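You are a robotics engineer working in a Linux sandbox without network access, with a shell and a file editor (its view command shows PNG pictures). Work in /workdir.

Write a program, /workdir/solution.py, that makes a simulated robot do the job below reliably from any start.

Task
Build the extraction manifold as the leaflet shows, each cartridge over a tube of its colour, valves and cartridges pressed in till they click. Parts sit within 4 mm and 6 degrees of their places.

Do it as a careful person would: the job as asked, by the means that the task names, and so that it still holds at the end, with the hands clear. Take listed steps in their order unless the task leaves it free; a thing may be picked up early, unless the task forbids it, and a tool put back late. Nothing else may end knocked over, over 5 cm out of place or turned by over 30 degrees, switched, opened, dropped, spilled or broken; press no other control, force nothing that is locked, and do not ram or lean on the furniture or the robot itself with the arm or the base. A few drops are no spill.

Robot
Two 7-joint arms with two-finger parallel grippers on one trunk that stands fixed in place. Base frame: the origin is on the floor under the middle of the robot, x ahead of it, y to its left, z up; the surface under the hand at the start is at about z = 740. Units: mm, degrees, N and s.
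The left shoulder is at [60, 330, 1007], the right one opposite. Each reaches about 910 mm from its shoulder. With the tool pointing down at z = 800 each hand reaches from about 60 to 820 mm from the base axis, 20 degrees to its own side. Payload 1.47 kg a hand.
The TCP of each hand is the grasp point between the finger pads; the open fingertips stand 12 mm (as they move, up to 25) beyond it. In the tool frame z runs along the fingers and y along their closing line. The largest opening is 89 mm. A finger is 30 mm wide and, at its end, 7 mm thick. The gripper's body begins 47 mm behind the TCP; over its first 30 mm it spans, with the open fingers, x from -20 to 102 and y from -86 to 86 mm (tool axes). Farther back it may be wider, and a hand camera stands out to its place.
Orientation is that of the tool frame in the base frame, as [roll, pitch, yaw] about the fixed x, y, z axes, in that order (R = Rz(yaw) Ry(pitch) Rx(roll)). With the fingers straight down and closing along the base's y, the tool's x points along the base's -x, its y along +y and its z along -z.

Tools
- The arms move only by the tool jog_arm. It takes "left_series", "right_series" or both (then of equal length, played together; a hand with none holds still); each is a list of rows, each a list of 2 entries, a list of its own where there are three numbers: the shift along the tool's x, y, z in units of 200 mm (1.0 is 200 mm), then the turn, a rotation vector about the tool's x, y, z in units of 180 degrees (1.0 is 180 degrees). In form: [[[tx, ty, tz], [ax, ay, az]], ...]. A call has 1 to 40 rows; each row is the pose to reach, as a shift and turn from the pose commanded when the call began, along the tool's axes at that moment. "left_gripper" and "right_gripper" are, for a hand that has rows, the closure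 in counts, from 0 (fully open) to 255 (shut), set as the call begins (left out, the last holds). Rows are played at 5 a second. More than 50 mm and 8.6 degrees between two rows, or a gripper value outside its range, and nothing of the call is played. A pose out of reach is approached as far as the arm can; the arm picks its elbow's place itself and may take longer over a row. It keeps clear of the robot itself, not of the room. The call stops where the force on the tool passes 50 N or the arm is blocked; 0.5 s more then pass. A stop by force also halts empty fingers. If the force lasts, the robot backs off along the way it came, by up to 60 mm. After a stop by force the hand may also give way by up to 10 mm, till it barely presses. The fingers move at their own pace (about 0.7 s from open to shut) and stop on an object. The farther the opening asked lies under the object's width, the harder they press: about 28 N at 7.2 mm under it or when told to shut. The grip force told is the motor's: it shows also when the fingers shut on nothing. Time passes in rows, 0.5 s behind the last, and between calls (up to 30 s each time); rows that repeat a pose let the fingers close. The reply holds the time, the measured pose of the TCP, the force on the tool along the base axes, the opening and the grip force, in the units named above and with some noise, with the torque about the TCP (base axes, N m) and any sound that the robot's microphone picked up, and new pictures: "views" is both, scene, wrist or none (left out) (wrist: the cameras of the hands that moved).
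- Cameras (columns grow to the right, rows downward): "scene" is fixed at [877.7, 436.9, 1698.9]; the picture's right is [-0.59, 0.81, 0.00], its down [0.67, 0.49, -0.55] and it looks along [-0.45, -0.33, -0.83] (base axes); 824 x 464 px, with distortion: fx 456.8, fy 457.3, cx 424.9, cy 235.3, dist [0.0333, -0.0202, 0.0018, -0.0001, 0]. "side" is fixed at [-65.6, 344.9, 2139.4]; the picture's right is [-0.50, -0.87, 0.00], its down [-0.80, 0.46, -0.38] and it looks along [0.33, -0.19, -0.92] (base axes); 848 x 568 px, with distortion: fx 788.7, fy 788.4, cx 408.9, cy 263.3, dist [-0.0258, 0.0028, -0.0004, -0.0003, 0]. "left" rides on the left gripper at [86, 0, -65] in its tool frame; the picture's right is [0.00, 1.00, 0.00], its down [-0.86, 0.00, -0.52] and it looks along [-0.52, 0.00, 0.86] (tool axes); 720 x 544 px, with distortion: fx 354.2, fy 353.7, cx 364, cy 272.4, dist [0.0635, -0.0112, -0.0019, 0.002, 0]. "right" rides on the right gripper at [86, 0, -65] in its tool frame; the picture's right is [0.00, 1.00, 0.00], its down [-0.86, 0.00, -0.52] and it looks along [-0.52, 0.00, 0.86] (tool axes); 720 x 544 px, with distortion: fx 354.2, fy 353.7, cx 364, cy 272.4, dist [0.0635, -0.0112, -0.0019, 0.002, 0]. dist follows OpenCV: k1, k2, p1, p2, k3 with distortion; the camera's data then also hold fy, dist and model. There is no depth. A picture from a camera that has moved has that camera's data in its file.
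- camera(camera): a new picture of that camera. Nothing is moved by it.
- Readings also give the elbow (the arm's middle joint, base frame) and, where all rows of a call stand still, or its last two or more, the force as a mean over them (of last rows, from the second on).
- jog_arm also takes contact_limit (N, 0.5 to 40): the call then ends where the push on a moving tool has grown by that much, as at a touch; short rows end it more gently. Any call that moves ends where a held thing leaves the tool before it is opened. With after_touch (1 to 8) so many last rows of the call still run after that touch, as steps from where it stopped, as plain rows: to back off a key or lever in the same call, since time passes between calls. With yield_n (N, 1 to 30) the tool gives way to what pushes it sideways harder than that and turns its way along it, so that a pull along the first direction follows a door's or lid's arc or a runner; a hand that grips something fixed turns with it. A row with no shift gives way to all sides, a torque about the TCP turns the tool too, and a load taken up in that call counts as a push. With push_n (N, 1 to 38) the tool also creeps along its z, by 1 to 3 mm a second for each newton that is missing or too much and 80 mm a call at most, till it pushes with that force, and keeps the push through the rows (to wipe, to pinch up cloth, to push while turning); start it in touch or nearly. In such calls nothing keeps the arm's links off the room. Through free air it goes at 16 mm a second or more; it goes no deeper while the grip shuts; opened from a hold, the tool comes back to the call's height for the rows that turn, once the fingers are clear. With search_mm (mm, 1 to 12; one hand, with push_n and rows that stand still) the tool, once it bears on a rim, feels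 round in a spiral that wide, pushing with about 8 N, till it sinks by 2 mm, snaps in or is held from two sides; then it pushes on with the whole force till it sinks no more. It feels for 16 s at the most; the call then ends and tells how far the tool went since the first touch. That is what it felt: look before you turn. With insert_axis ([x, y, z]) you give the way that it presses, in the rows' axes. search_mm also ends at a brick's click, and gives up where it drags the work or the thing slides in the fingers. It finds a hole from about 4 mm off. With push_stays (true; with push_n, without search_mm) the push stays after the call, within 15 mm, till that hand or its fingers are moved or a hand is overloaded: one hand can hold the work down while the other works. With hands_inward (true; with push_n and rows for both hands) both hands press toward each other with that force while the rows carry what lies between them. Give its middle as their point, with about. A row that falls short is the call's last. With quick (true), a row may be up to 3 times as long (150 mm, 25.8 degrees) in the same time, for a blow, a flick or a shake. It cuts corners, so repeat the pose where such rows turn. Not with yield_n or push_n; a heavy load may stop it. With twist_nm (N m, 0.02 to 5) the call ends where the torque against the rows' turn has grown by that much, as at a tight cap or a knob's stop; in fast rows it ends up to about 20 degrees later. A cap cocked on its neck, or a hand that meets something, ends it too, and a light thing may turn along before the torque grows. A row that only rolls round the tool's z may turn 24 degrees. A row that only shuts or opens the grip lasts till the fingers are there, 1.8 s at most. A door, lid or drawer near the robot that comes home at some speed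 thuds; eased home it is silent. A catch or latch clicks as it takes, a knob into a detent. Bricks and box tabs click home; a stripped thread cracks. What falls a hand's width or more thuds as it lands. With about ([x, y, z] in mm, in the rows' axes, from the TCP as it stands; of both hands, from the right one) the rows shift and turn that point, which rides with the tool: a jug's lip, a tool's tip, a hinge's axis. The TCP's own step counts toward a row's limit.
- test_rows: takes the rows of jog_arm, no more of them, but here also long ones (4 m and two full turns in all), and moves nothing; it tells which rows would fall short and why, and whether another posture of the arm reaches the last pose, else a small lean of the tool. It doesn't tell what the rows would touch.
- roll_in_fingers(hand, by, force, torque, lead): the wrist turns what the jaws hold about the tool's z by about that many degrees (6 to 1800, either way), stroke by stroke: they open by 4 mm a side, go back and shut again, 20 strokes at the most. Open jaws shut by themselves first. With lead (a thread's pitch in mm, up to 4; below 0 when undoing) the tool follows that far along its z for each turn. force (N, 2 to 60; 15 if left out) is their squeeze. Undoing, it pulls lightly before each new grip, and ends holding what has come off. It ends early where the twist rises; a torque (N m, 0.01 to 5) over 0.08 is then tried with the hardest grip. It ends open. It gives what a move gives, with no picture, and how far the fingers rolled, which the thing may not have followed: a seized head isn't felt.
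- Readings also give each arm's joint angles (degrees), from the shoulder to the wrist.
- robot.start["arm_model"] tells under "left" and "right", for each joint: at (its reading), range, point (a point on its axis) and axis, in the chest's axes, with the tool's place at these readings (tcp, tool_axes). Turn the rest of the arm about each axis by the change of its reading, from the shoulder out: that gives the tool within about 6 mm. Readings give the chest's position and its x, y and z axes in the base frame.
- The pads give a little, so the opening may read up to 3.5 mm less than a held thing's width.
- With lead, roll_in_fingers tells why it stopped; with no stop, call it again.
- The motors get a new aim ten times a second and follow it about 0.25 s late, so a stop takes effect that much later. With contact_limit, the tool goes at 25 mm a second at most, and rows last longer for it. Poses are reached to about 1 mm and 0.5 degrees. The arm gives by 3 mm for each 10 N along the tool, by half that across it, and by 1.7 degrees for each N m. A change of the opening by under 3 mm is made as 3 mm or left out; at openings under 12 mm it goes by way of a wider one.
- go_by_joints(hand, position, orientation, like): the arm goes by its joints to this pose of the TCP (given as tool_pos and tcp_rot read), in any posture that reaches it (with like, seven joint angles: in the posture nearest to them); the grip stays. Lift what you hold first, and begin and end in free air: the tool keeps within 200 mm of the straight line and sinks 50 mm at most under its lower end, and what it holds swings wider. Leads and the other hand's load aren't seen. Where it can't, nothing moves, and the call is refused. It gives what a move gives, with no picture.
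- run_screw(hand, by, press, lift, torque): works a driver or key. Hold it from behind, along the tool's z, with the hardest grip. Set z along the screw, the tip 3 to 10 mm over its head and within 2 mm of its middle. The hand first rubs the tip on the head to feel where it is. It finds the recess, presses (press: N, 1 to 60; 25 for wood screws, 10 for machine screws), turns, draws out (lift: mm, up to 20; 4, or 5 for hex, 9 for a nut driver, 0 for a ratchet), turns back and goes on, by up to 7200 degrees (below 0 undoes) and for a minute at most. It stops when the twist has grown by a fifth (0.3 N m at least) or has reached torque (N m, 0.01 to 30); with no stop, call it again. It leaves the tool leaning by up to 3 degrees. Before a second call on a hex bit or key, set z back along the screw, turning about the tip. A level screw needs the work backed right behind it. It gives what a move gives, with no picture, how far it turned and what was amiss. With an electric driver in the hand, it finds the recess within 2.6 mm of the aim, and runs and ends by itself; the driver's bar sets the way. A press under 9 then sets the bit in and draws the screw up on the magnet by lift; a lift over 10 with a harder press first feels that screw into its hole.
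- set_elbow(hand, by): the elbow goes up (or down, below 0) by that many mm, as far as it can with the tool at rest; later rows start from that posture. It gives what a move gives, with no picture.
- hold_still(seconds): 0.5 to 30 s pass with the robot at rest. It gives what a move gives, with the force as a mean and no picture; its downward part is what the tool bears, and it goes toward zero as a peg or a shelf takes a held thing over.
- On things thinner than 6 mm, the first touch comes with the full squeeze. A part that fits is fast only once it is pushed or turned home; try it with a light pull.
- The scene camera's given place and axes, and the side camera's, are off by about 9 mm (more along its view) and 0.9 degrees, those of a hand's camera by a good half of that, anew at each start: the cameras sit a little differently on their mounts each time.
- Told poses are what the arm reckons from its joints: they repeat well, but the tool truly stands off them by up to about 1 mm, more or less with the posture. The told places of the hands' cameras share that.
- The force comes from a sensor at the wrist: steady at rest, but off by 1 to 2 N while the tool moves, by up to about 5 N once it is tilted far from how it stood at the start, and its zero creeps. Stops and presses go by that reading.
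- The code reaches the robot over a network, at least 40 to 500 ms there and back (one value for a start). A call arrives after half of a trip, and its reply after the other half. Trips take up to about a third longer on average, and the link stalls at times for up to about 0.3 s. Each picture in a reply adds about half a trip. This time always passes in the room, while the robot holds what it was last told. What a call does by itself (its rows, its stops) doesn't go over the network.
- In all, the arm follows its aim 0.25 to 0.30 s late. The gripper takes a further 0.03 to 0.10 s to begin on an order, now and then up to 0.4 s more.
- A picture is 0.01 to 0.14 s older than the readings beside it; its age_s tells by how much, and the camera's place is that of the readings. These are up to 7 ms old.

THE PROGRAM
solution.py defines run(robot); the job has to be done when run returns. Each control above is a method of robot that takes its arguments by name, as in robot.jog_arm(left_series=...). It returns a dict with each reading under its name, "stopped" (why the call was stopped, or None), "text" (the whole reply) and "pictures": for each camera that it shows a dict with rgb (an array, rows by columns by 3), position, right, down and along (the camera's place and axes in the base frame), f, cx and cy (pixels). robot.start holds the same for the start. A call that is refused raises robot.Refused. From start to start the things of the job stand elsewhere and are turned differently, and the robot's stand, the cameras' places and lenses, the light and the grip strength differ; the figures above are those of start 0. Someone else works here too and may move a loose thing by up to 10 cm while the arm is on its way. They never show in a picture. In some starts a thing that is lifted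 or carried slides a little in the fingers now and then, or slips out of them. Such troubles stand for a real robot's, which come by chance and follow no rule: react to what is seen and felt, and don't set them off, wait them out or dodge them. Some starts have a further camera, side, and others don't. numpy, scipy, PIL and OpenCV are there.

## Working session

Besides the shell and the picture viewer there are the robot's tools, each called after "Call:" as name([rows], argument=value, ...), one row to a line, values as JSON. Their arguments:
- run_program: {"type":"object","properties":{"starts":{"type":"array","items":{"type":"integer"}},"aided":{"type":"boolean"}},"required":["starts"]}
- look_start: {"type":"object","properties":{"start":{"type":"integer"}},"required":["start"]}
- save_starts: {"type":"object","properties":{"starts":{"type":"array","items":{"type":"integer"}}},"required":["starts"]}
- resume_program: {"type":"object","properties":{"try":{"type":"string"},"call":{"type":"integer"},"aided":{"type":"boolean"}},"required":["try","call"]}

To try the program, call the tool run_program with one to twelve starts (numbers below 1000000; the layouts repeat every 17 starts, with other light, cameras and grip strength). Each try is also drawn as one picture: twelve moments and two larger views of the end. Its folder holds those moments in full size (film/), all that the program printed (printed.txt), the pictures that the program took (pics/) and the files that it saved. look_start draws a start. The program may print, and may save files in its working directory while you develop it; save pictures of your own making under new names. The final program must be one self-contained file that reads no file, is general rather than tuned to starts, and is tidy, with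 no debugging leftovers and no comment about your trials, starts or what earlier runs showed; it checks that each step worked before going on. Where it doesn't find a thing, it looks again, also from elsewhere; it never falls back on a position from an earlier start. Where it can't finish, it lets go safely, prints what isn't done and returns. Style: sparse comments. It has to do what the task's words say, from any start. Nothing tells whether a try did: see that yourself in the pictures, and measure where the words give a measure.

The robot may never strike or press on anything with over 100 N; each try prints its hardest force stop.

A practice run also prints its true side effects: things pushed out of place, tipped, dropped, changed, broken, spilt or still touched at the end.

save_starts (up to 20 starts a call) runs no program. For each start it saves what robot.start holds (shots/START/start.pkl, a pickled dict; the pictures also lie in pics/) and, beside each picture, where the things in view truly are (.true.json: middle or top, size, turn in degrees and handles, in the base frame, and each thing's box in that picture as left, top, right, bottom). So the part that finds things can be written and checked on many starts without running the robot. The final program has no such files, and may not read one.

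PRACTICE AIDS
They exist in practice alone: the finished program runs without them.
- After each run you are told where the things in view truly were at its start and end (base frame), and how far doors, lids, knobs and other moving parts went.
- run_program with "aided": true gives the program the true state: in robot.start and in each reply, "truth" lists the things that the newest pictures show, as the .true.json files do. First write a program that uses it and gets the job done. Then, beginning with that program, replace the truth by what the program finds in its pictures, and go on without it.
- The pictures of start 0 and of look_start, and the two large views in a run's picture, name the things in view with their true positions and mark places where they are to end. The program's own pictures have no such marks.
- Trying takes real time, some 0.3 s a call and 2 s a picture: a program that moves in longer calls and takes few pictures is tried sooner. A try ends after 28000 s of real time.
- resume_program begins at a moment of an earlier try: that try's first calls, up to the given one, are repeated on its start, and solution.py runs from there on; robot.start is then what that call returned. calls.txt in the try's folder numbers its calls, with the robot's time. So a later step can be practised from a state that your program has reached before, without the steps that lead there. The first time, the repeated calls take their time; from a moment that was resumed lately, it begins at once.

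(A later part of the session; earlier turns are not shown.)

```bash
cd /workdir; for r in 02[2-9]*; do :; done; for r in runs/02[2-9]*; do echo $r $(grep -c "measure_seated valve" $r/log.txt) $(grep -c "^[0-9]" $r/log.txt) $(ls $r/rec.pkl 2>/dev/null); done; grep -h "measure_seated valve" runs/030_start{2,34,37,38,43,44}/log.txt | cut -c1-150 | head -90; cat dev/capture.py
```

```text
runs/022_start0 0 119 runs/022_start0/rec.pkl
runs/023_start0 0 161 runs/023_start0/rec.pkl
runs/024_start0 0 23 runs/024_start0/rec.pkl
runs/025_start0 12 277 runs/025_start0/rec.pkl
runs/026_start0 0 7 runs/026_start0/rec.pkl
runs/027_start0 0 63 runs/027_start0/rec.pkl
runs/028_start17 0 172 runs/028_start17/rec.pkl
runs/028_start19 0 166 runs/028_start19/rec.pkl
runs/028_start33 0 150 runs/028_start33/rec.pkl
runs/029_start1 0 235 runs/029_start1/rec.pkl
runs/029_start2 0 262
runs/029_start3 0 254
runs/029_start4 12 966
runs/029_start5 0 238
runs/029_start6 0 218 runs/029_start6/rec.pkl
  # measure_seated valve dz 0.2 lean 0.2 roll -0.2 yaw 93.1  err [-0.7  0.4  0.9] yaw 93.0 tilt 0 sup 0.41/256
  # measure_seated valve dz 0.0 lean 0.2 roll 6.3 yaw 99.6  err [-1.4  0.7  0.7] yaw 100.0 tilt 0 sup 0.35/222
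  # measure_seated valve dz 0.5 lean 0.9 roll -0.4 yaw 93.0  err [-0.7  0.3  1.1] yaw 93.0 tilt 0 sup 0.41/259
  # measure_seated valve dz 0.0 lean 0.8 roll 0.3 yaw 93.6  err [-0.5  0.1  0.6] yaw 93.0 tilt 1 sup 0.42/262
  # measure_seated valve dz 0.1 lean 1.3 roll 0.5 yaw 93.9  err [-1.1  1.1  0.5] yaw 93.0 tilt 1 sup 0.52/257
  # measure_seated valve dz 0.3 lean 4.2 roll 1.0 yaw 94.3  err [-0.8  0.2  0.5] yaw 94.0 tilt 5 sup 0.39/247
  # measure_seated valve dz 0.2 lean 0.2 roll -0.3 yaw 93.1  err [-0.6  0.4  0.8] yaw 93.0 tilt 0 sup 0.40/256
  # measure_seated valve dz 0.1 lean 0.8 roll 1.3 yaw 94.6  err [-1.2  0.6  0.6] yaw 93.0 tilt 1 sup 0.31/260
  # measure_seated valve dz 0.7 lean 1.2 roll -0.5 yaw 92.9  err [-0.6  0.2  1.1] yaw 93.0 tilt 0 sup 0.39/259
  # measure_seated valve dz 0.0 lean 0.7 roll 0.4 yaw 93.7  err [-0.5  0.2  0.5] yaw 93.0 tilt 1 sup 0.41/262
  # measure_seated valve dz 0.2 lean 1.2 roll 0.9 yaw 94.2  err [-1.   1.1  0.5] yaw 93.0 tilt 1 sup 0.53/261
  # measure_seated valve dz 0.8 lean 2.0 roll -0.7 yaw 92.6  err [-0.9  0.6  1.1] yaw 93.0 tilt 2 sup 0.41/261
  # measure_seated valve dz 0.2 lean 1.0 roll 1.1 yaw 94.4  err [-0.9  0.1  1.8] yaw 93.0 tilt 0 sup 0.44/78
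  # measure_seated valve dz 3.0 lean 2.0 roll 7.2 yaw 100.6  err [-1.1  0.7  4.6] yaw 94.0 tilt 0 sup 0.18/64
  # measure_seated valve dz 0.3 lean 1.0 roll 0.1 yaw 93.5  err [-1.3 -0.   1.7] yaw 93.0 tilt 0 sup 0.27/87
  # measure_seated valve dz 0.4 lean 0.9 roll 0.5 yaw 93.8  err [-1.   0.   1.9] yaw 93.0 tilt 0 sup 0.39/162
  # measure_seated valve dz 0.9 lean 1.5 roll -0.6 yaw 92.7  err [-0.4  0.1  2.3] yaw 93.0 tilt 0 sup 0.50/156
  # measure_seated valve dz 0.9 lean 1.4 roll 1.5 yaw 94.8  err [-1.2 -0.4  1.2] yaw 93.0 tilt 0 sup 0.36/153
  # measure_seated valve dz 1.0 lean 1.0 roll 1.0 yaw -167.5  err [0.4 0.9 1. ] yaw -169.0 tilt 0 sup 0.47/243
  # measure_seated valve dz 1.0 lean 0.8 roll 6.3 yaw -162.1  err [1.1 0.5 1.1] yaw -162.0 tilt 0 sup 0.41/258
  # measure_seated valve dz 0.4 lean 0.7 roll 3.2 yaw -165.3  err [0.2 0.4 0.6] yaw -168.0 tilt 0 sup 0.48/261
  # measure_seated valve dz 1.4 lean 0.8 roll 3.0 yaw -165.4  err [0.7 0.8 1.5] yaw -169.0 tilt 0 sup 0.41/246
  # measure_seated valve dz 1.0 lean 2.4 roll 6.5 yaw -162.0  err [1.  0.9 1.1] yaw -165.0 tilt 2 sup 0.40/246
  # measure_seated valve dz 0.6 lean 2.3 roll 3.6 yaw -164.9  err [0.3 0.9 0.9] yaw -166.0 tilt 2 sup 0.49/258
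  # measure_seated valve dz 0.6 lean 0.1 roll -0.3 yaw -168.7  err [0.  0.7 0.7] yaw -169.0 tilt 0 sup 0.47/243
  # measure_seated valve dz 0.8 lean 1.5 roll -0.5 yaw -168.9  err [0.5 0.5 1. ] yaw -168.0 tilt 2 sup 0.47/259
  # measure_seated valve dz 0.3 lean 0.2 roll 1.4 yaw -167.0  err [-0.2  0.3  0.5] yaw -168.0 tilt 0 sup 0.49/270
  # measure_seated valve dz 0.9 lean 0.2 roll 2.1 yaw -166.3  err [0.3 0.7 1.1] yaw -169.0 tilt 0 sup 0.41/246
  # measure_seated valve dz 0.6 lean 1.4 roll 0.3 yaw -168.1  err [-0.3  0.6  0.9] yaw -171.0 tilt 2 sup 0.35/255
  # measure_seated valve dz 0.3 lean 1.7 roll 0.3 yaw -168.1  err [-0.2  0.3  0.6] yaw -169.0 tilt 2 sup 0.46/258
  # measure_seated valve dz 5.2 lean 1.7 roll -5.7 yaw -173.8  err [-0.1  1.   6.5] yaw -170.0 tilt 0 sup 0.31/109
  # measure_seated valve dz 3.1 lean 1.9 roll -3.1 yaw -171.3  err [-0.1  1.2  4.2] yaw -168.0 tilt 0 sup 0.18/58
  # measure_seated valve dz 3.0 lean 4.6 roll 3.3 yaw -164.8  err [-1.1  2.2  2.9] yaw -168.0 tilt 1 sup 0.39/50
  # measure_seated valve dz 5.0 lean 0.5 roll 3.0 yaw -165.1  err [0.1 0.9 5.5] yaw -168.0 tilt 0 sup 0.33/99
  # measure_seated valve dz -1.5 lean 0.9 roll 8.2 yaw -159.9  err [-0.   0.4 -0.1] yaw -171.0 tilt 0 sup 0.41/87
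  # measure_seated valve dz 3.1 lean 1.5 roll -7.3 yaw -175.4  err [0.2 1.5 4.4] yaw -169.0 tilt 0 sup 0.28/73
  # measure_seated valve dz 0.3 lean 0.2 roll 0.8 yaw 17.4  err [0.2 0.3 1.2] yaw 16.0 tilt 0 sup 0.51/262
  # measure_seated valve dz 0.2 lean 0.5 roll -6.7 yaw 9.9  err [-0.1  0.3  1. ] yaw 10.0 tilt 0 sup 0.40/266
  # measure_seated valve dz 0.3 lean 0.8 roll -0.4 yaw 16.1  err [-0.6  0.4  1.1] yaw 16.0 tilt 1 sup 0.46/264
  # measure_seated valve dz 0.3 lean 0.6 roll -0.3 yaw 16.3  err [-0.2  0.2  1. ] yaw 16.0 tilt 1 sup 0.48/264
  # measure_seated valve dz 0.7 lean 2.5 roll -0.1 yaw 16.4  err [ 0.3 -0.1  1.3] yaw 17.0 tilt 3 sup 0.55/266
  # measure_seated valve dz 0.2 lean 2.3 roll -1.0 yaw 15.6  err [0.1 0.  0.8] yaw 16.0 tilt 2 sup 0.46/267
  # measure_seated valve dz 0.6 lean 0.4 roll -0.1 yaw 16.5  err [0.2 0.3 1.2] yaw 16.0 tilt 0 sup 0.52/262
  # measure_seated valve dz 0.3 lean 1.5 roll -1.0 yaw 15.6  err [-0.4  0.6  0.9] yaw 16.0 tilt 1 sup 0.41/267
  # measure_seated valve dz 0.3 lean 0.7 roll -0.3 yaw 16.3  err [0.4 0.5 0.9] yaw 16.0 tilt 1 sup 0.45/264
  # measure_seated valve dz 0.4 lean 0.6 roll -0.5 yaw 16.2  err [-0.1  0.2  1. ] yaw 16.0 tilt 1 sup 0.47/264
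  # measure_seated valve dz 0.7 lean 2.3 roll 0.1 yaw 16.7  err [ 0.3 -0.   1.2] yaw 17.0 tilt 2 sup 0.55/266
  # measure_seated valve dz 0.2 lean 2.0 roll -1.1 yaw 15.5  err [0.1 0.1 0.7] yaw 16.0 tilt 2 sup 0.48/267
  # measure_seated valve dz 0.3 lean 0.7 roll -0.8 yaw 15.7  err [0.1 0.5 1.8] yaw 16.0 tilt 0 sup 0.36/78
  # measure_seated valve dz -0.6 lean 1.3 roll 11.8 yaw 28.4  err [1.2 1.1 0.9] yaw 16.0 tilt 0 sup 0.12/50
  # measure_seated valve dz 0.8 lean 1.3 roll -1.5 yaw 15.0  err [-0.5  0.9  2.3] yaw 16.0 tilt 0 sup 0.43/102
  # measure_seated valve dz 1.0 lean 1.0 roll -2.6 yaw 14.0  err [-0.2  0.6  2.5] yaw 15.0 tilt 0 sup 0.32/113
  # measure_seated valve dz 0.7 lean 1.1 roll -0.4 yaw 16.2  err [0.1 0.6 1.2] yaw 17.0 tilt 0 sup 0.35/148
  # measure_seated valve dz 0.4 lean 1.4 roll -2.9 yaw 13.7  err [0.1 1.1 0.9] yaw 16.0 tilt 0 sup 0.41/155
  # measure_seated valve dz 0.2 lean 0.5 roll 0.8 yaw 1.2  err [-0.8 -0.2  1.1] yaw 0.0 tilt 0 sup 0.49/263
  # measure_seated valve dz 0.4 lean 0.7 roll -7.3 yaw -6.9  err [-0.3  0.   1.3] yaw -7.0 tilt 0 sup 0.42/262
  # measure_seated valve dz 0.5 lean 1.0 roll -1.0 yaw -0.6  err [-1.   0.1  1.5] yaw 0.0 tilt 1 sup 0.49/267
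  # measure_seated valve dz 0.4 lean 1.0 roll -1.1 yaw -0.7  err [-0.5 -0.4  1.3] yaw 0.0 tilt 1 sup 0.48/270
  # measure_seated valve dz 0.5 lean 2.1 roll -1.1 yaw -0.8  err [-0.4 -0.4  1.4] yaw 0.0 tilt 2 sup 0.64/265
  # measure_seated valve dz 0.5 lean 2.5 roll -0.1 yaw 0.3  err [-0.6 -0.4  1.4] yaw 0.0 tilt 3 sup 0.58/256
  # measure_seated valve dz 0.5 lean 0.7 roll 1.4 yaw 1.8  err [-0.5 -0.4  1.4] yaw 0.0 tilt 0 sup 0.48/263
  # measure_seated valve dz 0.5 lean 1.1 roll 0.4 yaw 0.8  err [-0.1 -0.1  1.5] yaw 0.0 tilt 2 sup 0.42/263
  # measure_seated valve dz 0.6 lean 1.0 roll -1.1 yaw -0.7  err [-0.8 -0.   1.7] yaw 0.0 tilt 1 sup 0.49/267
  # measure_seated valve dz 0.6 lean 1.3 roll 0.8 yaw 1.2  err [-0.1 -0.5  1.6] yaw 0.0 tilt 1 sup 0.48/270
  # measure_seated valve dz 0.6 lean 2.1 roll -0.8 yaw -0.5  err [-0.1 -0.5  1.7] yaw 0.0 tilt 2 sup 0.62/265
  # measure_seated valve dz 0.6 lean 2.3 roll -0.2 yaw 0.2  err [-0.4 -0.4  1.7] yaw 0.0 tilt 3 sup 0.59/256
  # measure_seated valve dz 0.2 lean 0.9 roll -1.6 yaw -1.2  err [-0.7 -0.3  1.6] yaw 0.0 tilt 0 sup 0.43/54
  # measure_seated valve dz 4.7 lean 2.2 roll 14.5 yaw 14.9  err [-0.7 -0.3  6.2] yaw 0.0 tilt 0 sup 0.31/123
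  # measure_seated valve dz -0.2 lean 1.8 roll -4.8 yaw -4.4  err [-0.6  0.3  1.4] yaw 0.0 tilt 0 sup 0.62/81
  # measure_seated valve dz 0.5 lean 1.6 roll -3.5 yaw -3.1  err [-0.3 -0.3  1.2] yaw 0.0 tilt 0 sup 0.49/128
  # measure_seated valve dz 0.6 lean 1.1 roll -2.3 yaw -1.9  err [-0.4 -0.   2.3] yaw 0.0 tilt 0 sup 0.56/140
  # measure_seated valve dz 0.8 lean 0.7 roll -1.0 yaw -0.6  err [-0.5  0.1  2.6] yaw 0.0 tilt 0 sup 0.56/143
  # measure_seated valve dz 0.7 lean 0.5 roll 0.1 yaw -168.5  err [-0.1  0.7  1.4] yaw -169.0 tilt 1 sup 0.46/248
  # measure_seated valve dz 0.5 lean 0.6 roll 9.2 yaw -159.3  err [-0.6  0.4  1.1] yaw -160.0 tilt 0 sup 0.50/248
  # measure_seated valve dz 0.5 lean 0.8 roll 1.7 yaw -166.9  err [-0.3  0.6  1.1] yaw -167.0 tilt 1 sup 0.48/260
  # measure_seated valve dz 0.8 lean 1.1 roll 0.1 yaw -168.5  err [-0.6  1.   1.5] yaw -169.0 tilt 2 sup 0.50/237
  # measure_seated valve dz 0.8 lean 1.8 roll 0.5 yaw -168.1  err [-0.7  1.1  1.4] yaw -169.0 tilt 2 sup 0.44/246
  # measure_seated valve dz 0.9 lean 3.4 roll -2.0 yaw -170.5  err [-0.5  0.5  1.4] yaw -169.0 tilt 4 sup 0.53/258
  # measure_seated valve dz 0.6 lean 0.4 roll 0.3 yaw -168.4  err [-0.8  1.3  1.1] yaw -169.0 tilt 1 sup 0.45/249
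  # measure_seated valve dz 0.4 lean 1.5 roll -0.5 yaw -169.2  err [-0.4  1.3  0.9] yaw -170.0 tilt 2 sup 0.51/256
  # measure_seated valve dz 0.6 lean 0.6 roll 2.1 yaw -166.6  err [-0.1  0.4  1. ] yaw -167.0 tilt 1 sup 0.50/260
  # measure_seated valve dz 0.7 lean 1.0 roll 0.2 yaw -168.6  err [-0.1  0.6  1.2] yaw -169.0 tilt 1 sup 0.49/237
  # measure_seated valve dz 0.8 lean 1.6 roll 0.7 yaw -168.1  err [-0.3  0.8  1.2] yaw -169.0 tilt 2 sup 0.43/246
  # measure_seated valve dz 0.8 lean 2.9 roll -1.4 yaw -170.2  err [-0.2  1.3  1.1] yaw -169.0 tilt 4 sup 0.53/258
  # measure_seated valve dz 1.6 lean 0.7 roll -1.2 yaw -50.2  err [ 0.5 -0.2  2.1] yaw -50.0 tilt 0 sup 0.50/259
  # measure_seated valve dz 0.2 lean 0.2 roll 6.0 yaw -43.0  err [-0.1 -0.2  0.8] yaw -42.0 tilt 0 sup 0.48/248
  # measure_seated valve dz 0.3 lean 0.7 roll -1.5 yaw -50.6  err [-0.2 -0.6  0.9] yaw -49.0 tilt 0 sup 0.46/248
  # measure_seated valve dz 0.5 lean 1.3 roll -5.1 yaw -54.1  err [-0.2  0.5  0.7] yaw -49.0 tilt 1 sup 0.42/246
  # measure_seated valve dz 0.5 lean 2.1 roll -1.5 yaw -50.5  err [-0.1 -0.6  0.8] yaw -48.0 tilt 2 sup 0.44/246
  # measure_seated valve dz 0.5 lean 2.8 roll -1.1 yaw -50.1  err [-0.2 -0.5  0.9] yaw -50.0 tilt 3 sup 0.50/234
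"""capture(run, names, last) -> list of (name, call, args, result) by replaying a tape with the src that the run used"""
def run_views(run, pattern):
    import re
    txt = open(glob.glob(f'/workdir/runs/{run}*/log.txt')[0]).read()
    return [int(m.group(1)) for m in re.finditer(r'^(\d+) \S*' + pattern + r' ', txt, re.M)]
def run_mounts(run):
    import re
    f = sorted(glob.glob(f'/workdir/runs/{run}*/state*.pkl'))
    if f: return dict(zip(('left', 'right'), pickle.load(open(f[0], 'rb'))['mounts']))
    txt = open(glob.glob(f'/workdir/runs/{run}*/log.txt')[0]).read()
    return dict(zip(('left', 'right'), (np.array(eval(m)) for m in re.findall(r'calibrate \d+ (\[.*\])', txt))))
def true_of(r, name, p):
    ts = [t for t in r.get('truth', []) if name in t['name']]
    return min(ts, key=lambda t: length(np.array(t['centre']) - p)) if ts else None
```

```bash
cd /workdir; grep -h -B1 "measure_slide" runs/030_start{2,34,37,38,43,44}/log.txt | grep -A1 "trim>look" | grep measure_slide | cut -c1-140; for r in runs/030*; do echo == $r; grep -n -B3 -A1 ">>> Setback" $r/log.txt | grep -E ">>>|heard" | cut -c1-200; done; grep -l thud runs/0*/log.txt; grep -h -B3 thud runs/0*/log.txt | cut -c1-200
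```

```text
  # measure_slide mark [-0.   0.1  0.5] roll -0.8 yaw 92.7 yaw 93.0 tilt 4 sup 0.41/78
  # measure_slide mark [0.4 1.2 0.6] roll -5.9 yaw 87.4 yaw 94.0 tilt 1 sup 0.22/80
  # measure_slide mark [0.1 0.1 1. ] roll -0.7 yaw 92.7 yaw 93.0 tilt 2 sup 0.42/80
  # measure_slide mark [ 0.1 -0.   0.8] roll 0.1 yaw 93.5 yaw 93.0 tilt 2 sup 0.46/81
  # measure_slide mark [0.2 0.  0.8] roll -0.3 yaw 93.0 yaw 93.0 tilt 2 sup 0.48/81
  # measure_slide mark [-0.8  0.3 -0.5] roll -1.5 yaw 91.8 yaw 93.0 tilt 5 sup 0.38/80
  # measure_slide mark [-0.   0.2  1. ] roll -1.0 yaw -169.8 yaw -169.0 tilt 4 sup 0.60/74
  # measure_slide mark [0.1 1.4 0.5] roll -7.3 yaw -175.8 yaw -169.0 tilt 6 sup 0.32/75
  # measure_slide mark [0.  0.  0.9] roll -0.4 yaw -168.1 yaw -168.0 tilt 2 sup 0.56/74
  # measure_slide mark [0.3 0.2 0.6] roll -1.0 yaw -169.0 yaw -169.0 tilt 5 sup 0.49/73
  # measure_slide mark [-0.3  0.6  0.8] roll -3.3 yaw -171.2 yaw -168.0 tilt 4 sup 0.55/80
  # measure_slide mark [0.1 0.4 0.8] roll -2.4 yaw -170.8 yaw -169.0 tilt 3 sup 0.48/76
  # measure_slide mark [ 0.6 -0.2  0.7] roll 0.9 yaw 17.4 yaw 16.0 tilt 3 sup 0.55/74
  # measure_slide mark [ 0.2 -1.1  0.6] roll 6.1 yaw 22.6 yaw 15.0 tilt 2 sup 0.35/75
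  # measure_slide mark [ 0.1 -0.1  1.3] roll 0.7 yaw 17.0 yaw 16.0 tilt 3 sup 0.59/72
  # measure_slide mark [ 0.3 -0.1  0.5] roll 0.9 yaw 17.1 yaw 16.0 tilt 1 sup 0.55/73
  # measure_slide mark [ 0.3 -0.2  0.9] roll 1.1 yaw 17.8 yaw 17.0 tilt 4 sup 0.61/76
  # measure_slide mark [-0.  -0.2  0.7] roll 1.2 yaw 17.5 yaw 16.0 tilt 2 sup 0.53/75
  # measure_slide mark [ 0.5 -0.1  0.7] roll 0.6 yaw 0.8 yaw 0.0 tilt 1 sup 0.65/75
  # measure_slide mark [ 0.5 -1.3  0.8] roll 6.9 yaw 7.5 yaw 0.0 tilt 3 sup 0.37/78
  # measure_slide mark [ 0.6 -0.1  0.9] roll 0.5 yaw 0.8 yaw 0.0 tilt 4 sup 0.52/74
  # measure_slide mark [-0.4 -0.3 -0.5] roll 1.5 yaw 1.9 yaw 0.0 tilt 3 sup 0.35/75
  # measure_slide mark [ 0.7 -0.2  0.7] roll 0.9 yaw 1.2 yaw 0.0 tilt 4 sup 0.55/77
  # measure_slide mark [-0.3 -0.1 -0.5] roll 0.5 yaw 1.3 yaw 0.0 tilt 3 sup 0.33/76
  # measure_slide mark [-0.4  0.1  0.9] roll -0.7 yaw -169.2 yaw -169.0 tilt 4 sup 0.48/80
  # measure_slide mark [0.3 1.7 0.9] roll -8.7 yaw -177.1 yaw -168.0 tilt 2 sup 0.28/87
  # measure_slide mark [0.3 0.2 0.5] roll -0.9 yaw -169.5 yaw -167.0 tilt 3 sup 0.48/84
  # measure_slide mark [0.1 0.2 0.5] roll -1.1 yaw -170.0 yaw -169.0 tilt 4 sup 0.42/75
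  # measure_slide mark [-0.   0.   0.7] roll -0.2 yaw -168.5 yaw -168.0 tilt 4 sup 0.55/78
  # measure_slide mark [-0.4 -0.   1.1] roll 0.0 yaw -168.5 yaw -169.0 tilt 4 sup 0.52/74
  # measure_slide mark [-0.6  0.   0.8] roll -0.3 yaw -48.9 yaw -49.0 tilt 2 sup 0.67/73
  # measure_slide mark [0.4 1.3 0.4] roll -6.9 yaw -55.1 yaw -48.0 tilt 1 sup 0.36/72
  # measure_slide mark [0.4 0.1 0.9] roll -0.6 yaw -49.8 yaw -49.0 tilt 2 sup 0.48/77
  # measure_slide mark [ 0.5 -0.2  0.4] roll 1.0 yaw -48.0 yaw -49.0 tilt 3 sup 0.45/72
  # measure_slide mark [-0.1 -0.   1.2] roll 0.5 yaw -48.2 yaw -48.0 tilt 4 sup 0.60/74
  # measure_slide mark [-0.7  0.1  0.9] roll -0.6 yaw -49.6 yaw -50.0 tilt 3 sup 0.64/72
== runs/030_start2
533:>>> Setback: the valve slipped out of the left hand
652:>>> Setback: the right hand does not hold the valve as it should
== runs/030_start34
356:>>> Setback: the right hand did not get hold of the valve
== runs/030_start35
748:>>> Setback: there is no room for the valve
771:>>> Setback: the left hand fell short of its aim
799:>>> Setback: the left hand fell short of its aim
827:>>> Setback: the left hand fell short of its aim
855:>>> Setback: the left hand fell short of its aim
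883:>>> Setback: the left hand fell short of its aim
885:>>> Setback: there is no room for the valve
911:>>> Setback: there is no room for the valve
933:>>> Setback: there is no room for the valve
955:>>> Setback: there is no room for the valve
== runs/030_start37
270:>>> Setback: the left hand did not get hold of the lid
== runs/030_start38
== runs/030_start39
68:>>> Setback: the rack slipped out of the left hand
260:>>> Setback: no blue tube is to be had
290:>>> Setback: no blue tube is to be had
320:>>> Setback: no blue tube is to be had
350:>>> Setback: no blue tube is to be had
380:>>> Setback: no blue tube is to be had
410:>>> Setback: no blue tube is to be had
== runs/030_start41
217:>>> Setback: no blue tube is to be had
245:>>> Setback: no blue tube is to be had
273:>>> Setback: no blue tube is to be had
301:>>> Setback: no blue tube is to be had
329:>>> Setback: no blue tube is to be had
357:>>> Setback: no blue tube is to be had
== runs/030_start42
206:>>> Setback: no yellow tube is to be had
234:>>> Setback: no yellow tube is to be had
262:>>> Setback: no yellow tube is to be had
290:>>> Setback: no yellow tube is to be had
311:>>> Setback: the leaflet is not to be seen
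340:>>> Setback: no yellow tube is to be had
== runs/030_start43
444:>>> Setback: the left hand did not get hold of the valve
881:>>> Setback: the right hand does not hold the yellow cartridge as it should
1156:>>> Setback: the right hand does not hold the yellow cartridge as it should
1255:>>> Setback: the right hand fell short of its aim
1285:>>> Setback: the right hand fell short of its aim
1315:>>> Setback: the right hand fell short of its aim
1345:>>> Setback: the right hand fell short of its aim
1375:>>> Setback: the right hand fell short of its aim
1405:>>> Setback: the right hand fell short of its aim
== runs/030_start44
== runs/030_start45
290:>>> Setback: the right hand did not get hold of the valve
341:>>> Setback: the tank is out of reach
362:>>> Setback: the tank is out of reach
384:>>> Setback: the tank is out of reach
406:>>> Setback: the tank is out of reach
428:>>> Setback: the tank is out of reach
== runs/030_start6
190:>>> Setback: no yellow tube is to be had
245:>>> Setback: no blue tube is to be had
273:>>> Setback: no blue tube is to be had
301:>>> Setback: no blue tube is to be had
329:>>> Setback: no blue tube is to be had
357:>>> Setback: no blue tube is to be had
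385:>>> Setback: no blue tube is to be had
runs/029_start2/log.txt
239 survey>overview>park>travel r [ 329.7 -539.9 1089.6] F [ 0.3 -0.3 -0.5] w 88.9  
240 survey>overview>travel l [ 346.4  434.6 1078.7] F [ 0.3  0.1 -1.9] w 14.1  
241 survey>overview>look l [ 346.4  434.7 1078.8] F [ 0.2 -0.1 -1.7] w 14.1 PIC 
242 survey>overview>travel l [ 366.9  186.6 1079.3] F [ 0.3 -0.4  0.1] w 0.0   heard: thud stopped (left hand): the held thing left the tool; the commanded pose 
```

```bash
cd /workdir; cat dev/slides.py; cat runs/030_start39/printed.txt | head -20;  cat runs/030_start2/printed.txt | head; grep -n "offer" runs/030_start43/log.txt | grep "#" | cut -c1-260
```

```text
"""slides.py RUN...: changes of held things relative to the hand (from truth)"""
exec(open('/workdir/dev/replay.py').read())
import re
for run in sys.argv[1:]:
  for folder in sorted(glob.glob(f'/workdir/runs/{run}*')):
    name=folder.split('/')[-1]
    if not os.path.exists(folder+'/rec.pkl') or not os.path.exists(folder+'/log.txt'): continue
    T=tape_of(name+'/../'+name) if 0 else None
    rec=[]
    with open(folder+'/rec.pkl','rb') as f:
        while True:
            try: rec.append(pickle.load(f))
            except Exception: break
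    k0=pickle.load(open(folder+'/state_first.pkl','rb'))['calls'] if os.path.exists(folder+'/state_first.pkl') else 0
    what={int(m.group(1)):m.group(2) for m in re.finditer(r'^(\d+) (\S+) ',open(folder+'/log.txt').read(),re.M)}
    last={}; total=0; dist=0; ev=[]
    for k,(n,kw,r) in enumerate(rec,k0):
        if isinstance(r,str) or not r.get('truth'): continue
        for side in ('left','right'):
            tool=tool_of(r,side); w=r[side+'_width']
            ts=[t for t in r['truth'] if length(np.array(t['centre'])-tool.p)<60 and 'tank' not in t['name']]
            if side in last and 'left the tool' in str(r['stopped']) and side in r['stopped']: ev.append(f'  {k} {what.get(k)} {side} DROP {last[side][0]} t {r["time"]}')
            if not (5<w<45 and r[side+'_grip_force']>10 and ts): last.pop(side,None); continue
            t=min(ts,key=lambda t:length(np.array(t['centre'])-tool.p)); p=tool.local(np.array(t['centre']))
            if side in last and last[side][0]==t['name']:
                total+=r['time']-last[side][2]; dist+=length(tool.p-last[side][3])
                d=p-last[side][1]
                if length(d)>2.0 and not re.search('feel|bear|lower|grip',what.get(k,'')): ev.append(f'  {k} {what.get(k)} {side} {t["name"]} {d.round(1)} t {r["time"]}')
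            last[side]=(t['name'],p,r['time'],tool.p)
    print(name,f'held {total:.0f} s {dist/1000:.1f} m'); print('\n'.join(ev[:14]),end='\n' if ev else '')
Setback: the rack slipped out of the left hand
Setback: no blue tube is to be had
Setback: no blue tube is to be had
Setback: no blue tube is to be had
Setback: no blue tube is to be had
Setback: no blue tube is to be had
Setback: no blue tube is to be had
Not done: the blue tube is not put in
Not done: the lid is not put in
Not done: the valve is not put in
 print(f"Not done: the {step} is {flaw}")
    ~~~~~^^^^^^^^^^^^^^^^^^^^^^^^^^^^^^^^^^^
  File "solution.py", line 1889, in print
    if SETBACKS[0] >= OPT.get('stop', 99): raise RuntimeError('dev stop')
                                           ^^^^^^^^^^^^^^^^^^^^^^^^^^^^^^
RuntimeError: dev stop

calls 330 real 1116 cpu 161
Setback: the valve slipped out of the left hand
Setback: the right hand does not hold the valve as it should
Not done: the valve is missing
calls 1039 real 3018 cpu 158
316:  # measure_offered valve [ 355.1 -291.4  941.8] ax [0.01, -0.71, -0.7] x [0.21, -0.68, 0.7] TRUE err [0.1 1.6 0.8] yaw 8.0 tilt 46 sup 0.83/158 shift [ 3.8  3.1 -1.7] roll -12 tilt [ 0.7 -0.2]
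378:  # measure_offered valve [ 513.8 -264.5  934.4] ax [0.0, -0.69, -0.72] x [-0.97, 0.18, -0.18] TRUE err [-0.2  1.5  1.4] yaw -110.0 tilt 44 sup 0.80/170 shift [-1.   0.7 -1.4] roll 105 tilt [-1.4 -0.2]
439:  # measure_offered valve [ 560.3 -236.7  931.3] ax [0.01, -0.63, -0.78] x [0.05, 0.78, -0.62] TRUE err [  5.3  -3.7 -14.7] yaw 177.0 tilt 43 sup 0.52/104 shift [ 9.5 -1.9 10.8] roll -177 tilt [-6.3 -0.7]
492:  # measure_offered valve [ 512.4 -264.3  933.3] ax [-0.0, -0.7, -0.71] x [-0.9, 0.31, -0.3] TRUE err [-0.6  0.7  1.3] yaw -126.0 tilt 45 sup 0.79/152 shift [ 1.6  2.6 -1.1] roll 116 tilt [-0.2  0.3]
555:  # measure_offered valve [515.4 173.9 933.9] ax [-0.01, -0.7, -0.71] x [-0.97, 0.19, -0.18] TRUE err [-0.6  0.9  0.9] yaw -111.0 tilt 45 sup 0.83/172 shift [-0.2 -0.3 -0.4] roll 105 tilt [-0.5  0.2]
631:  # measure_offered valve [ 334.8 -267.2  937.4] ax [0.0, -0.71, -0.71] x [0.22, -0.69, 0.69] TRUE err [-0.2  1.8  1.4] yaw 9.0 tilt 45 sup 0.82/158 shift [ 0.4  0.4 -2. ] roll -13 tilt [-0.1  0.2]
710:  # measure_offered valve [ 334.1 -264.8  935.5] ax [-0.0, -0.69, -0.72] x [0.96, 0.19, -0.18] TRUE err [-0.9  1.2  1.5] yaw 110.0 tilt 44 sup 0.79/171 shift [ 0.2  0.6 -0.9] roll -106 tilt [-1.  -0.1]
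823:  # measure_offered red cartridge [534.8 170.1 936. ] ax [0.0, -0.68, -0.73] x [0.0, -0.73, 0.68] TRUE err [-0.2  1.1  1. ] yaw -90.0 tilt 43 sup 0.94/179 shift [ 0.8 -0.1 -1.2] roll -0 tilt [-2.  -0.1]
880:  # measure_offered yellow cartridge [ 453.1 -272.6  924.9] ax [0.01, -0.68, -0.73] x [-0.0, -0.73, 0.68] sup 0.17/161 shift [-4.7  1.2  8.3] roll -0 tilt [-2.  -0.7]
929:  # measure_offered yellow cartridge [ 454.  -268.1  935.7] ax [-0.0, -0.68, -0.74] x [0.01, -0.74, 0.68] sup 0.93/178 shift [ 0.4  0.8 -1. ] roll -0 tilt [-2.6 -0.1]
1011:  # measure_offered blue cartridge [ 494.1 -249.2  936.2] ax [0.0, -0.68, -0.74] x [-0.0, -0.74, 0.68] sup 0.97/179 shift [ 0.4  1.  -1.3] roll -0 tilt [-2.4  0. ]
1094:  # measure_offered red cartridge [ 454.2 -268.5  936. ] ax [-0.0, -0.68, -0.73] x [0.0, -0.73, 0.68] sup 0.98/177 shift [-0.6 -0.  -0.7] roll -0 tilt [-2.3 -0.1]
1155:  # measure_offered yellow cartridge [ 397.1 -244.4  929.3] ax [-0.02, -0.78, -0.63] x [-0.0, -0.63, 0.78] sup 0.14/139 shift [ 0.7 -2.6 14.7] roll -0 tilt [6.  0.9]
1204:  # measure_offered yellow cartridge [ 394.1 -248.   935.2] ax [0.0, -0.68, -0.73] x [0.01, -0.73, 0.68] sup 0.88/179 shift [ 0.1  1.1 -0.7] roll -0 tilt [-2. -0.]
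```

```bash
cd /workdir; sed -n 690,750p runs/030_start35/log.txt | cut -c1-330 | grep -v "overview"; sed -n 1222,1256p runs/030_start43/log.txt | cut -c1-250 | grep -v overview
```

```text
576 fetch>hand_over>look l [ 507.9 -214.9  985.3] F [ 0.2  0.5 -0.9] w 88.1 PIC 
  # measure_offered valve [ 502.1 -270.1  938.8] ax [0.01, -0.71, -0.7] x [-0.15, -0.69, 0.71] TRUE err [-2.9 -0.1  0.8] yaw -6.0 tilt 46 sup 0.70/152 shift [ 2.6  5.3 -0.6] roll 9 tilt [ 0.5 -0.4]
577 fetch>hand_over>travel l [ 501.5 -212.1  990.7] F [ 0.4  0.4 -1.2] w 88.1  
578 fetch>hand_over>jog l [ 502.7 -228.5  974.3] F [ 0.4  0.6 -0.7] w 36.3  
579 fetch>hand_over>feel>jog l [ 502.5 -244.4  959.7] F [ 0.5  0.5 -1.1] w 36.3  
580 fetch>hand_over>grip l [ 502.6 -244.2  959.8] F [ 0.4  0.8 -0.8] w 11.3  
581 fetch>hand_over>open r [ 505.6 -289.5  940. ] F [ 0.   0.  -0.5] w 36.3  
582 fetch>hand_over r [ 505.3 -338.8  989.9] F [ 0.2  0.5 -0.5] w 36.3  
583 fetch>hand_over l [ 501.9 -215.3  987. ] F [ 0.4  0.  -1.1] w 11.3  
584 fetch>hand_over>park>travel r [ 330.  -539.7 1089.6] F [0.3 0.3 0. ] w 36.3  
585 plug_in>gauge>travel l [444.8 350.4 934.5] F [ 0.5  0.3 -1.1] w 11.3  
586 plug_in>gauge>jog l [445.6 349.9 815.6] F [ 0.5  0.5 -0.5] w 11.3  
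587 plug_in>gauge>feel>jog l [445.5 350.6 792.1] F [0.  0.2 0. ] w 11.3  touch
588 plug_in>gauge l [445.  350.4 817.6] F [ 0.2  0.5 -1. ] w 11.3  
589 plug_in>gauge>look l [445.2 350.4 817.3] F [ 0.   0.3 -0.9] w 11.3 PIC 
  # measure_held valve [445.1 351.5 782.8] ax [-0.01, 0.03, -1.0] x [0.08, 1.0, 0.03] TRUE err [-0.9 -2.5 -0.2] yaw 176.0 tilt 0 sup 0.84/75 tipshift [-1.8 -0.4 -0. ] roll 0.1 tilt [ 1.4 -0.3]
590 plug_in>aim>travel>rise l [444.4 350.3 936. ] F [ 0.2  0.7 -0.9] w 11.3  
591 plug_in>aim>travel l [455.4 188.2 964.8] F [ 0.3  0.5 -0.6] w 11.3  
592 plug_in>aim>look l [455.7 187.4 964.6] F [ 0.4  0.4 -0.8] w 11.3 PIC 
  # find_again lid [453.3 160.8 858.8] yaw 175.6 TRUE err [-1.7  0.8  0.8] yaw 176.0 tilt 0 sup 0.96/101 moved [-0.3  0.3 -0.5]
  # measure_slide mark [-0.1  0.  -0.3] roll -0.3 yaw 175.3 yaw 176.0 tilt 2 sup 0.74/73
593 plug_in>press>jog l [454.9 187.4 922.6] F [ 0.2  0.6 -0.7] w 11.3  
594 plug_in>press>feel>jog l [455.8 187.7 916. ] F [ 0.8  0.1 -0.7] w 11.3  touch
595 plug_in>press>bear l [455.3 188.  915.8] F [ 2.1 -0.4  2.2] w 11.3  
596 plug_in>press>bear l [454.5 187.9 915.3] F [ 2.5 -1.   4.6] w 11.3  
597 plug_in>press>bear l [454.5 187.9 914.9] F [ 1.2 -0.4  8.2] w 11.3  
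598 plug_in>press>bear l [454.6 187.5 914.7] F [ 0.2  0.3 11.6] w 11.3  
599 plug_in>press>bear l [455.  187.9 913.4] F [-0.5 -0.4 14. ] w 11.3  
600 plug_in>press>bear l [455.  188.2 912.9] F [ 0.9  0.9 16.5] w 11.3  
601 plug_in>press>bear l [454.9 188.8 912.4] F [ 1.6  1.4 18.6] w 11.3  
602 plug_in>press>bear l [454.4 188.3 909. ] F [ 4.   1.1 16. ] w 11.3   heard: snap
603 plug_in>press>bear l [455.4 188.1 909.1] F [-0.5  2.7 12.7] w 11.3  
604 plug_in>press>bear l [456.3 187.6 909.2] F [-1.9  2.1  7.1] w 11.3  
605 plug_in>press>bear l [456.  187.3 909.2] F [-0.5  2.4  3.7] w 11.3  
  # press height -2.0 click True goal [455.5 187.7 911. ]
606 plug_in>trim>look l [456.  187.3 909.2] F [-0.5  2.4  3.9] w 11.3 PIC 
  # measure_slide mark [0.1 0.1 0.6] roll -0.4 yaw 175.5 yaw 176.0 tilt 6 sup 0.55/74
607 plug_in>let_go>open l [456.  187.4 909.2] F [ 0.2  0.4 -0.8] w 18.3  
608 plug_in>let_go>rise l [455.5 186.6 946.4] F [ 0.4  0.9 -0.9] w 18.3  
  # put ====================valve [455.4 188.1 876.5] ax [-0.0, 0.01, -1.0] x [0.08, 1.0, 0.01] TRUE err [-1.6  0.1  1.5] yaw 176.0 tilt 5 sup 0.00/0.0
  # state 608
  # grasp_for valve left final False open 45 yaw 90 lean 0 room 5.2
609 fetch>inspect_rod>views_of>travel l [455.8 186.7 967.2] F [ 0.4  0.6 -0.8] w 18.3  
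610 fetch>inspect_rod>views_of>travel l [401.7  34.9 966.6] F [ 0.4  0.5 -0.7] w 18.3  
611 fetch>inspect_rod>views_of>travel l [402.3  35.  926.8] F [ 0.4  0.7 -0.8] w 18.3  
612 fetch>inspect_rod>views_of>look l [402.2  35.  926.8] F [ 0.4  0.7 -0.7] w 88.1 PIC 
613 fetch>inspect_rod>views_of>travel l [438.  -75.9 910.4] F [ 0.4  0.3 -0.5] w 88.5  
614 fetch>inspect_rod>views_of>look l [438.  -75.4 909.9] F [ 0.2  0.5 -0.6] w 88.1 PIC 
  # find_again valve stand [383.1 -89.1 739.1] yaw 89.8 sup 0.85/240 moved [-2.8  1.8 -1.5]
  # find_again stand [494.1 -89.5 737.6] yaw 89.6 sup 0.62/214 moved [-0.8  1.  -0.8]
  # inspect_rod valve [431.8   9.1 749.2] ax [0.03, -1.0, 0.03] x [-0.72, -0.0, 0.69] TRUE err [-1.2  1.1  1.2] yaw 2.0 tilt 90 sup 0.82/195
  # grasp_for valve left final False open 45 yaw 90 lean 0 room 3.1
615 fetch>pick>travel l [434.4   9.  907.6] F [ 0.4  0.6 -0.6] w 88.1  
616 fetch>pick>jog l [434.4   9.8 875.8] F [ 0.7  0.5 -0.4] w 44.9  
617 pick>descend>feel>jog l [434.3   8.8 791. ] F [ 0.6  0.7 -0.5] w 44.9  
618 pick>descend>feel>jog l [434.3   9.3 765.6] F [ 0.2  0.6 -0.6] w 44.9  
619 fetch>pick>grip l [434.1   9.4 765.5] F [ 0.3  0.8 -0.5] w 34.7  
620 fetch>pick>rise l [433.9  10.  909.7] F [ 0.3  0.9 -0.8] w 34.7  
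>>> Setback: there is no room for the valve
621 recover>open r [ 330.2 -539.8 1090.6] F [0.4 0.2 0. ] w 42.5  
983 plug_in>aim>travel l [ 369.   265.4 1010.2] F [0.2 0.3 0.1] w 19.1   stops so far: 1, the hardest at 50 N
984 plug_in>aim>look l [ 369.   265.5 1010.5] F [0.3 0.3 0.1] w 19.1 PIC  stops so far: 1, the hardest at 50 N
  # find_again lid [374.  244.5 858. ] yaw -168.5 TRUE err [ 0.   1.5 -0. ] yaw 11.0 tilt 0 sup 0.98/75 moved [0.4 0.7 0.3]
  # measure_slide mark [-0.7  0.   0.6] roll -0.0 yaw 11.4 sup 0.69/118
985 plug_in>press>jog l [368.9 265.5 985.1] F [0.3 0.5 0.1] w 19.1   stops so far: 1, the hardest at 50 N
986 plug_in>press>feel>jog l [369.9 266.2 981. ] F [0.5 0.2 0.7] w 19.1  touch stops so far: 1, the hardest at 50 N
987 plug_in>press>bear l [369.  265.9 980.7] F [0.6 0.7 3.4] w 19.1   stops so far: 1, the hardest at 50 N
988 plug_in>press>bear l [368.4 266.1 979.8] F [-0.2  0.2  6.6] w 19.1   stops so far: 1, the hardest at 50 N
989 plug_in>press>bear l [368.4 266.6 979.3] F [ 0.2 -0.1  8.7] w 19.1   stops so far: 1, the hardest at 50 N
990 plug_in>press>bear l [368.  265.5 978.8] F [ 0.7  0.1 12.5] w 19.1   stops so far: 1, the hardest at 50 N
991 plug_in>press>bear l [368.8 266.6 978.6] F [ 0.1  0.4 15.8] w 19.1   stops so far: 1, the hardest at 50 N
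992 plug_in>press>bear l [368.6 266.4 978.4] F [ 1.2  1.1 18.7] w 19.1   stops so far: 1, the hardest at 50 N
993 plug_in>press>bear l [369.  265.8 978.3] F [ 1.1  1.2 21.9] w 19.1   stops so far: 1, the hardest at 50 N
994 plug_in>press>bear l [368.4 266.5 977.1] F [ 2.1  0.4 23.8] w 19.1   stops so far: 1, the hardest at 50 N
995 plug_in>press>bear l [368.3 266.1 976.6] F [ 1.3  0.9 27.4] w 19.1   stops so far: 1, the hardest at 50 N
996 plug_in>press>bear l [369.  266.1 976.2] F [-0.5  0.4 31.3] w 19.1   stops so far: 1, the hardest at 50 N
997 plug_in>press>bear l [366.8 266.3 971.3] F [ 0.8 -0.8 26.7] w 19.1   heard: snap stops so far: 1, the hardest at 50 N
998 plug_in>press>bear l [371.  265.8 971. ] F [-1.6  0.1 20.2] w 19.1   stops so far: 1, the hardest at 50 N
999 plug_in>press>bear l [370.8 265.7 971.1] F [-1.5  0.7 11.5] w 19.1   stops so far: 1, the hardest at 50 N
1000 plug_in>press>bear l [370.3 265.8 971.3] F [-1.   0.4  5.8] w 19.1   stops so far: 1, the hardest at 50 N
  # press height -2.2 click True goal [369.5 266.  973.5]
1001 plug_in>let_go>open l [370.1 265.8 971.3] F [0.3 0.2 0.1] w 26.0   stops so far: 1, the hardest at 50 N
1002 plug_in>let_go>rise l [ 369.9  265.9 1009.5] F [ 0.5  0.1 -0.1] w 26.0   stops so far: 1, the hardest at 50 N
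  # put ====================yellow cartridge [369.3 267.9 922. ] ax [-0.0, 0.0, -1.0] x [0.2, -0.98, -0.0] sup 0.00/0.0
  # state 1002
  # grasp_for blue cartridge right final True open 32 yaw -180 lean 0 room 10.0
1003 inspect_rod>views_of>park>travel l [ 330.   540.3 1089.6] F [0.5 0.  0.2] w 26.0   stops so far: 1, the hardest at 50 N
1004 fetch>inspect_rod>views_of>travel r [224.   57.9 926.5] F [-0.1 -0.8  0.5] w 38.9   stops so far: 1, the hardest at 50 N
1005 fetch>inspect_rod>views_of>look r [224.6  58.6 926.9] F [-0.3 -1.1  0.3] w 88.8 PIC  stops so far: 1, the hardest at 50 N
1006 fetch>inspect_rod>views_of>travel REFUSED it found no way there; nothing moved
1007 inspect_rod>views_of>travel>glide r [217.2 129.8 922.4] F [-0.4 -0.8  0.4] w 88.8   stops so far: 1, the hardest at 50 N
1008 inspect_rod>views_of>travel>glide r [210.8 164.5 914.1] F [-0.6 -1.   0.4] w 88.8   stops so far: 1, the hardest at 50 N
1009 inspect_rod>views_of>travel>jog r [210.8 164.5 914.2] F [-0.6 -0.8  0.3] w 88.8   stops so far: 1, the hardest at 50 N
>>> Setback: the right hand fell short of its aim
1010 recover>open l [ 330.1  539.6 1090.1] F [0.1 0.3 0.2] w 31.9   stops so far: 1, the hardest at 50 N
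```

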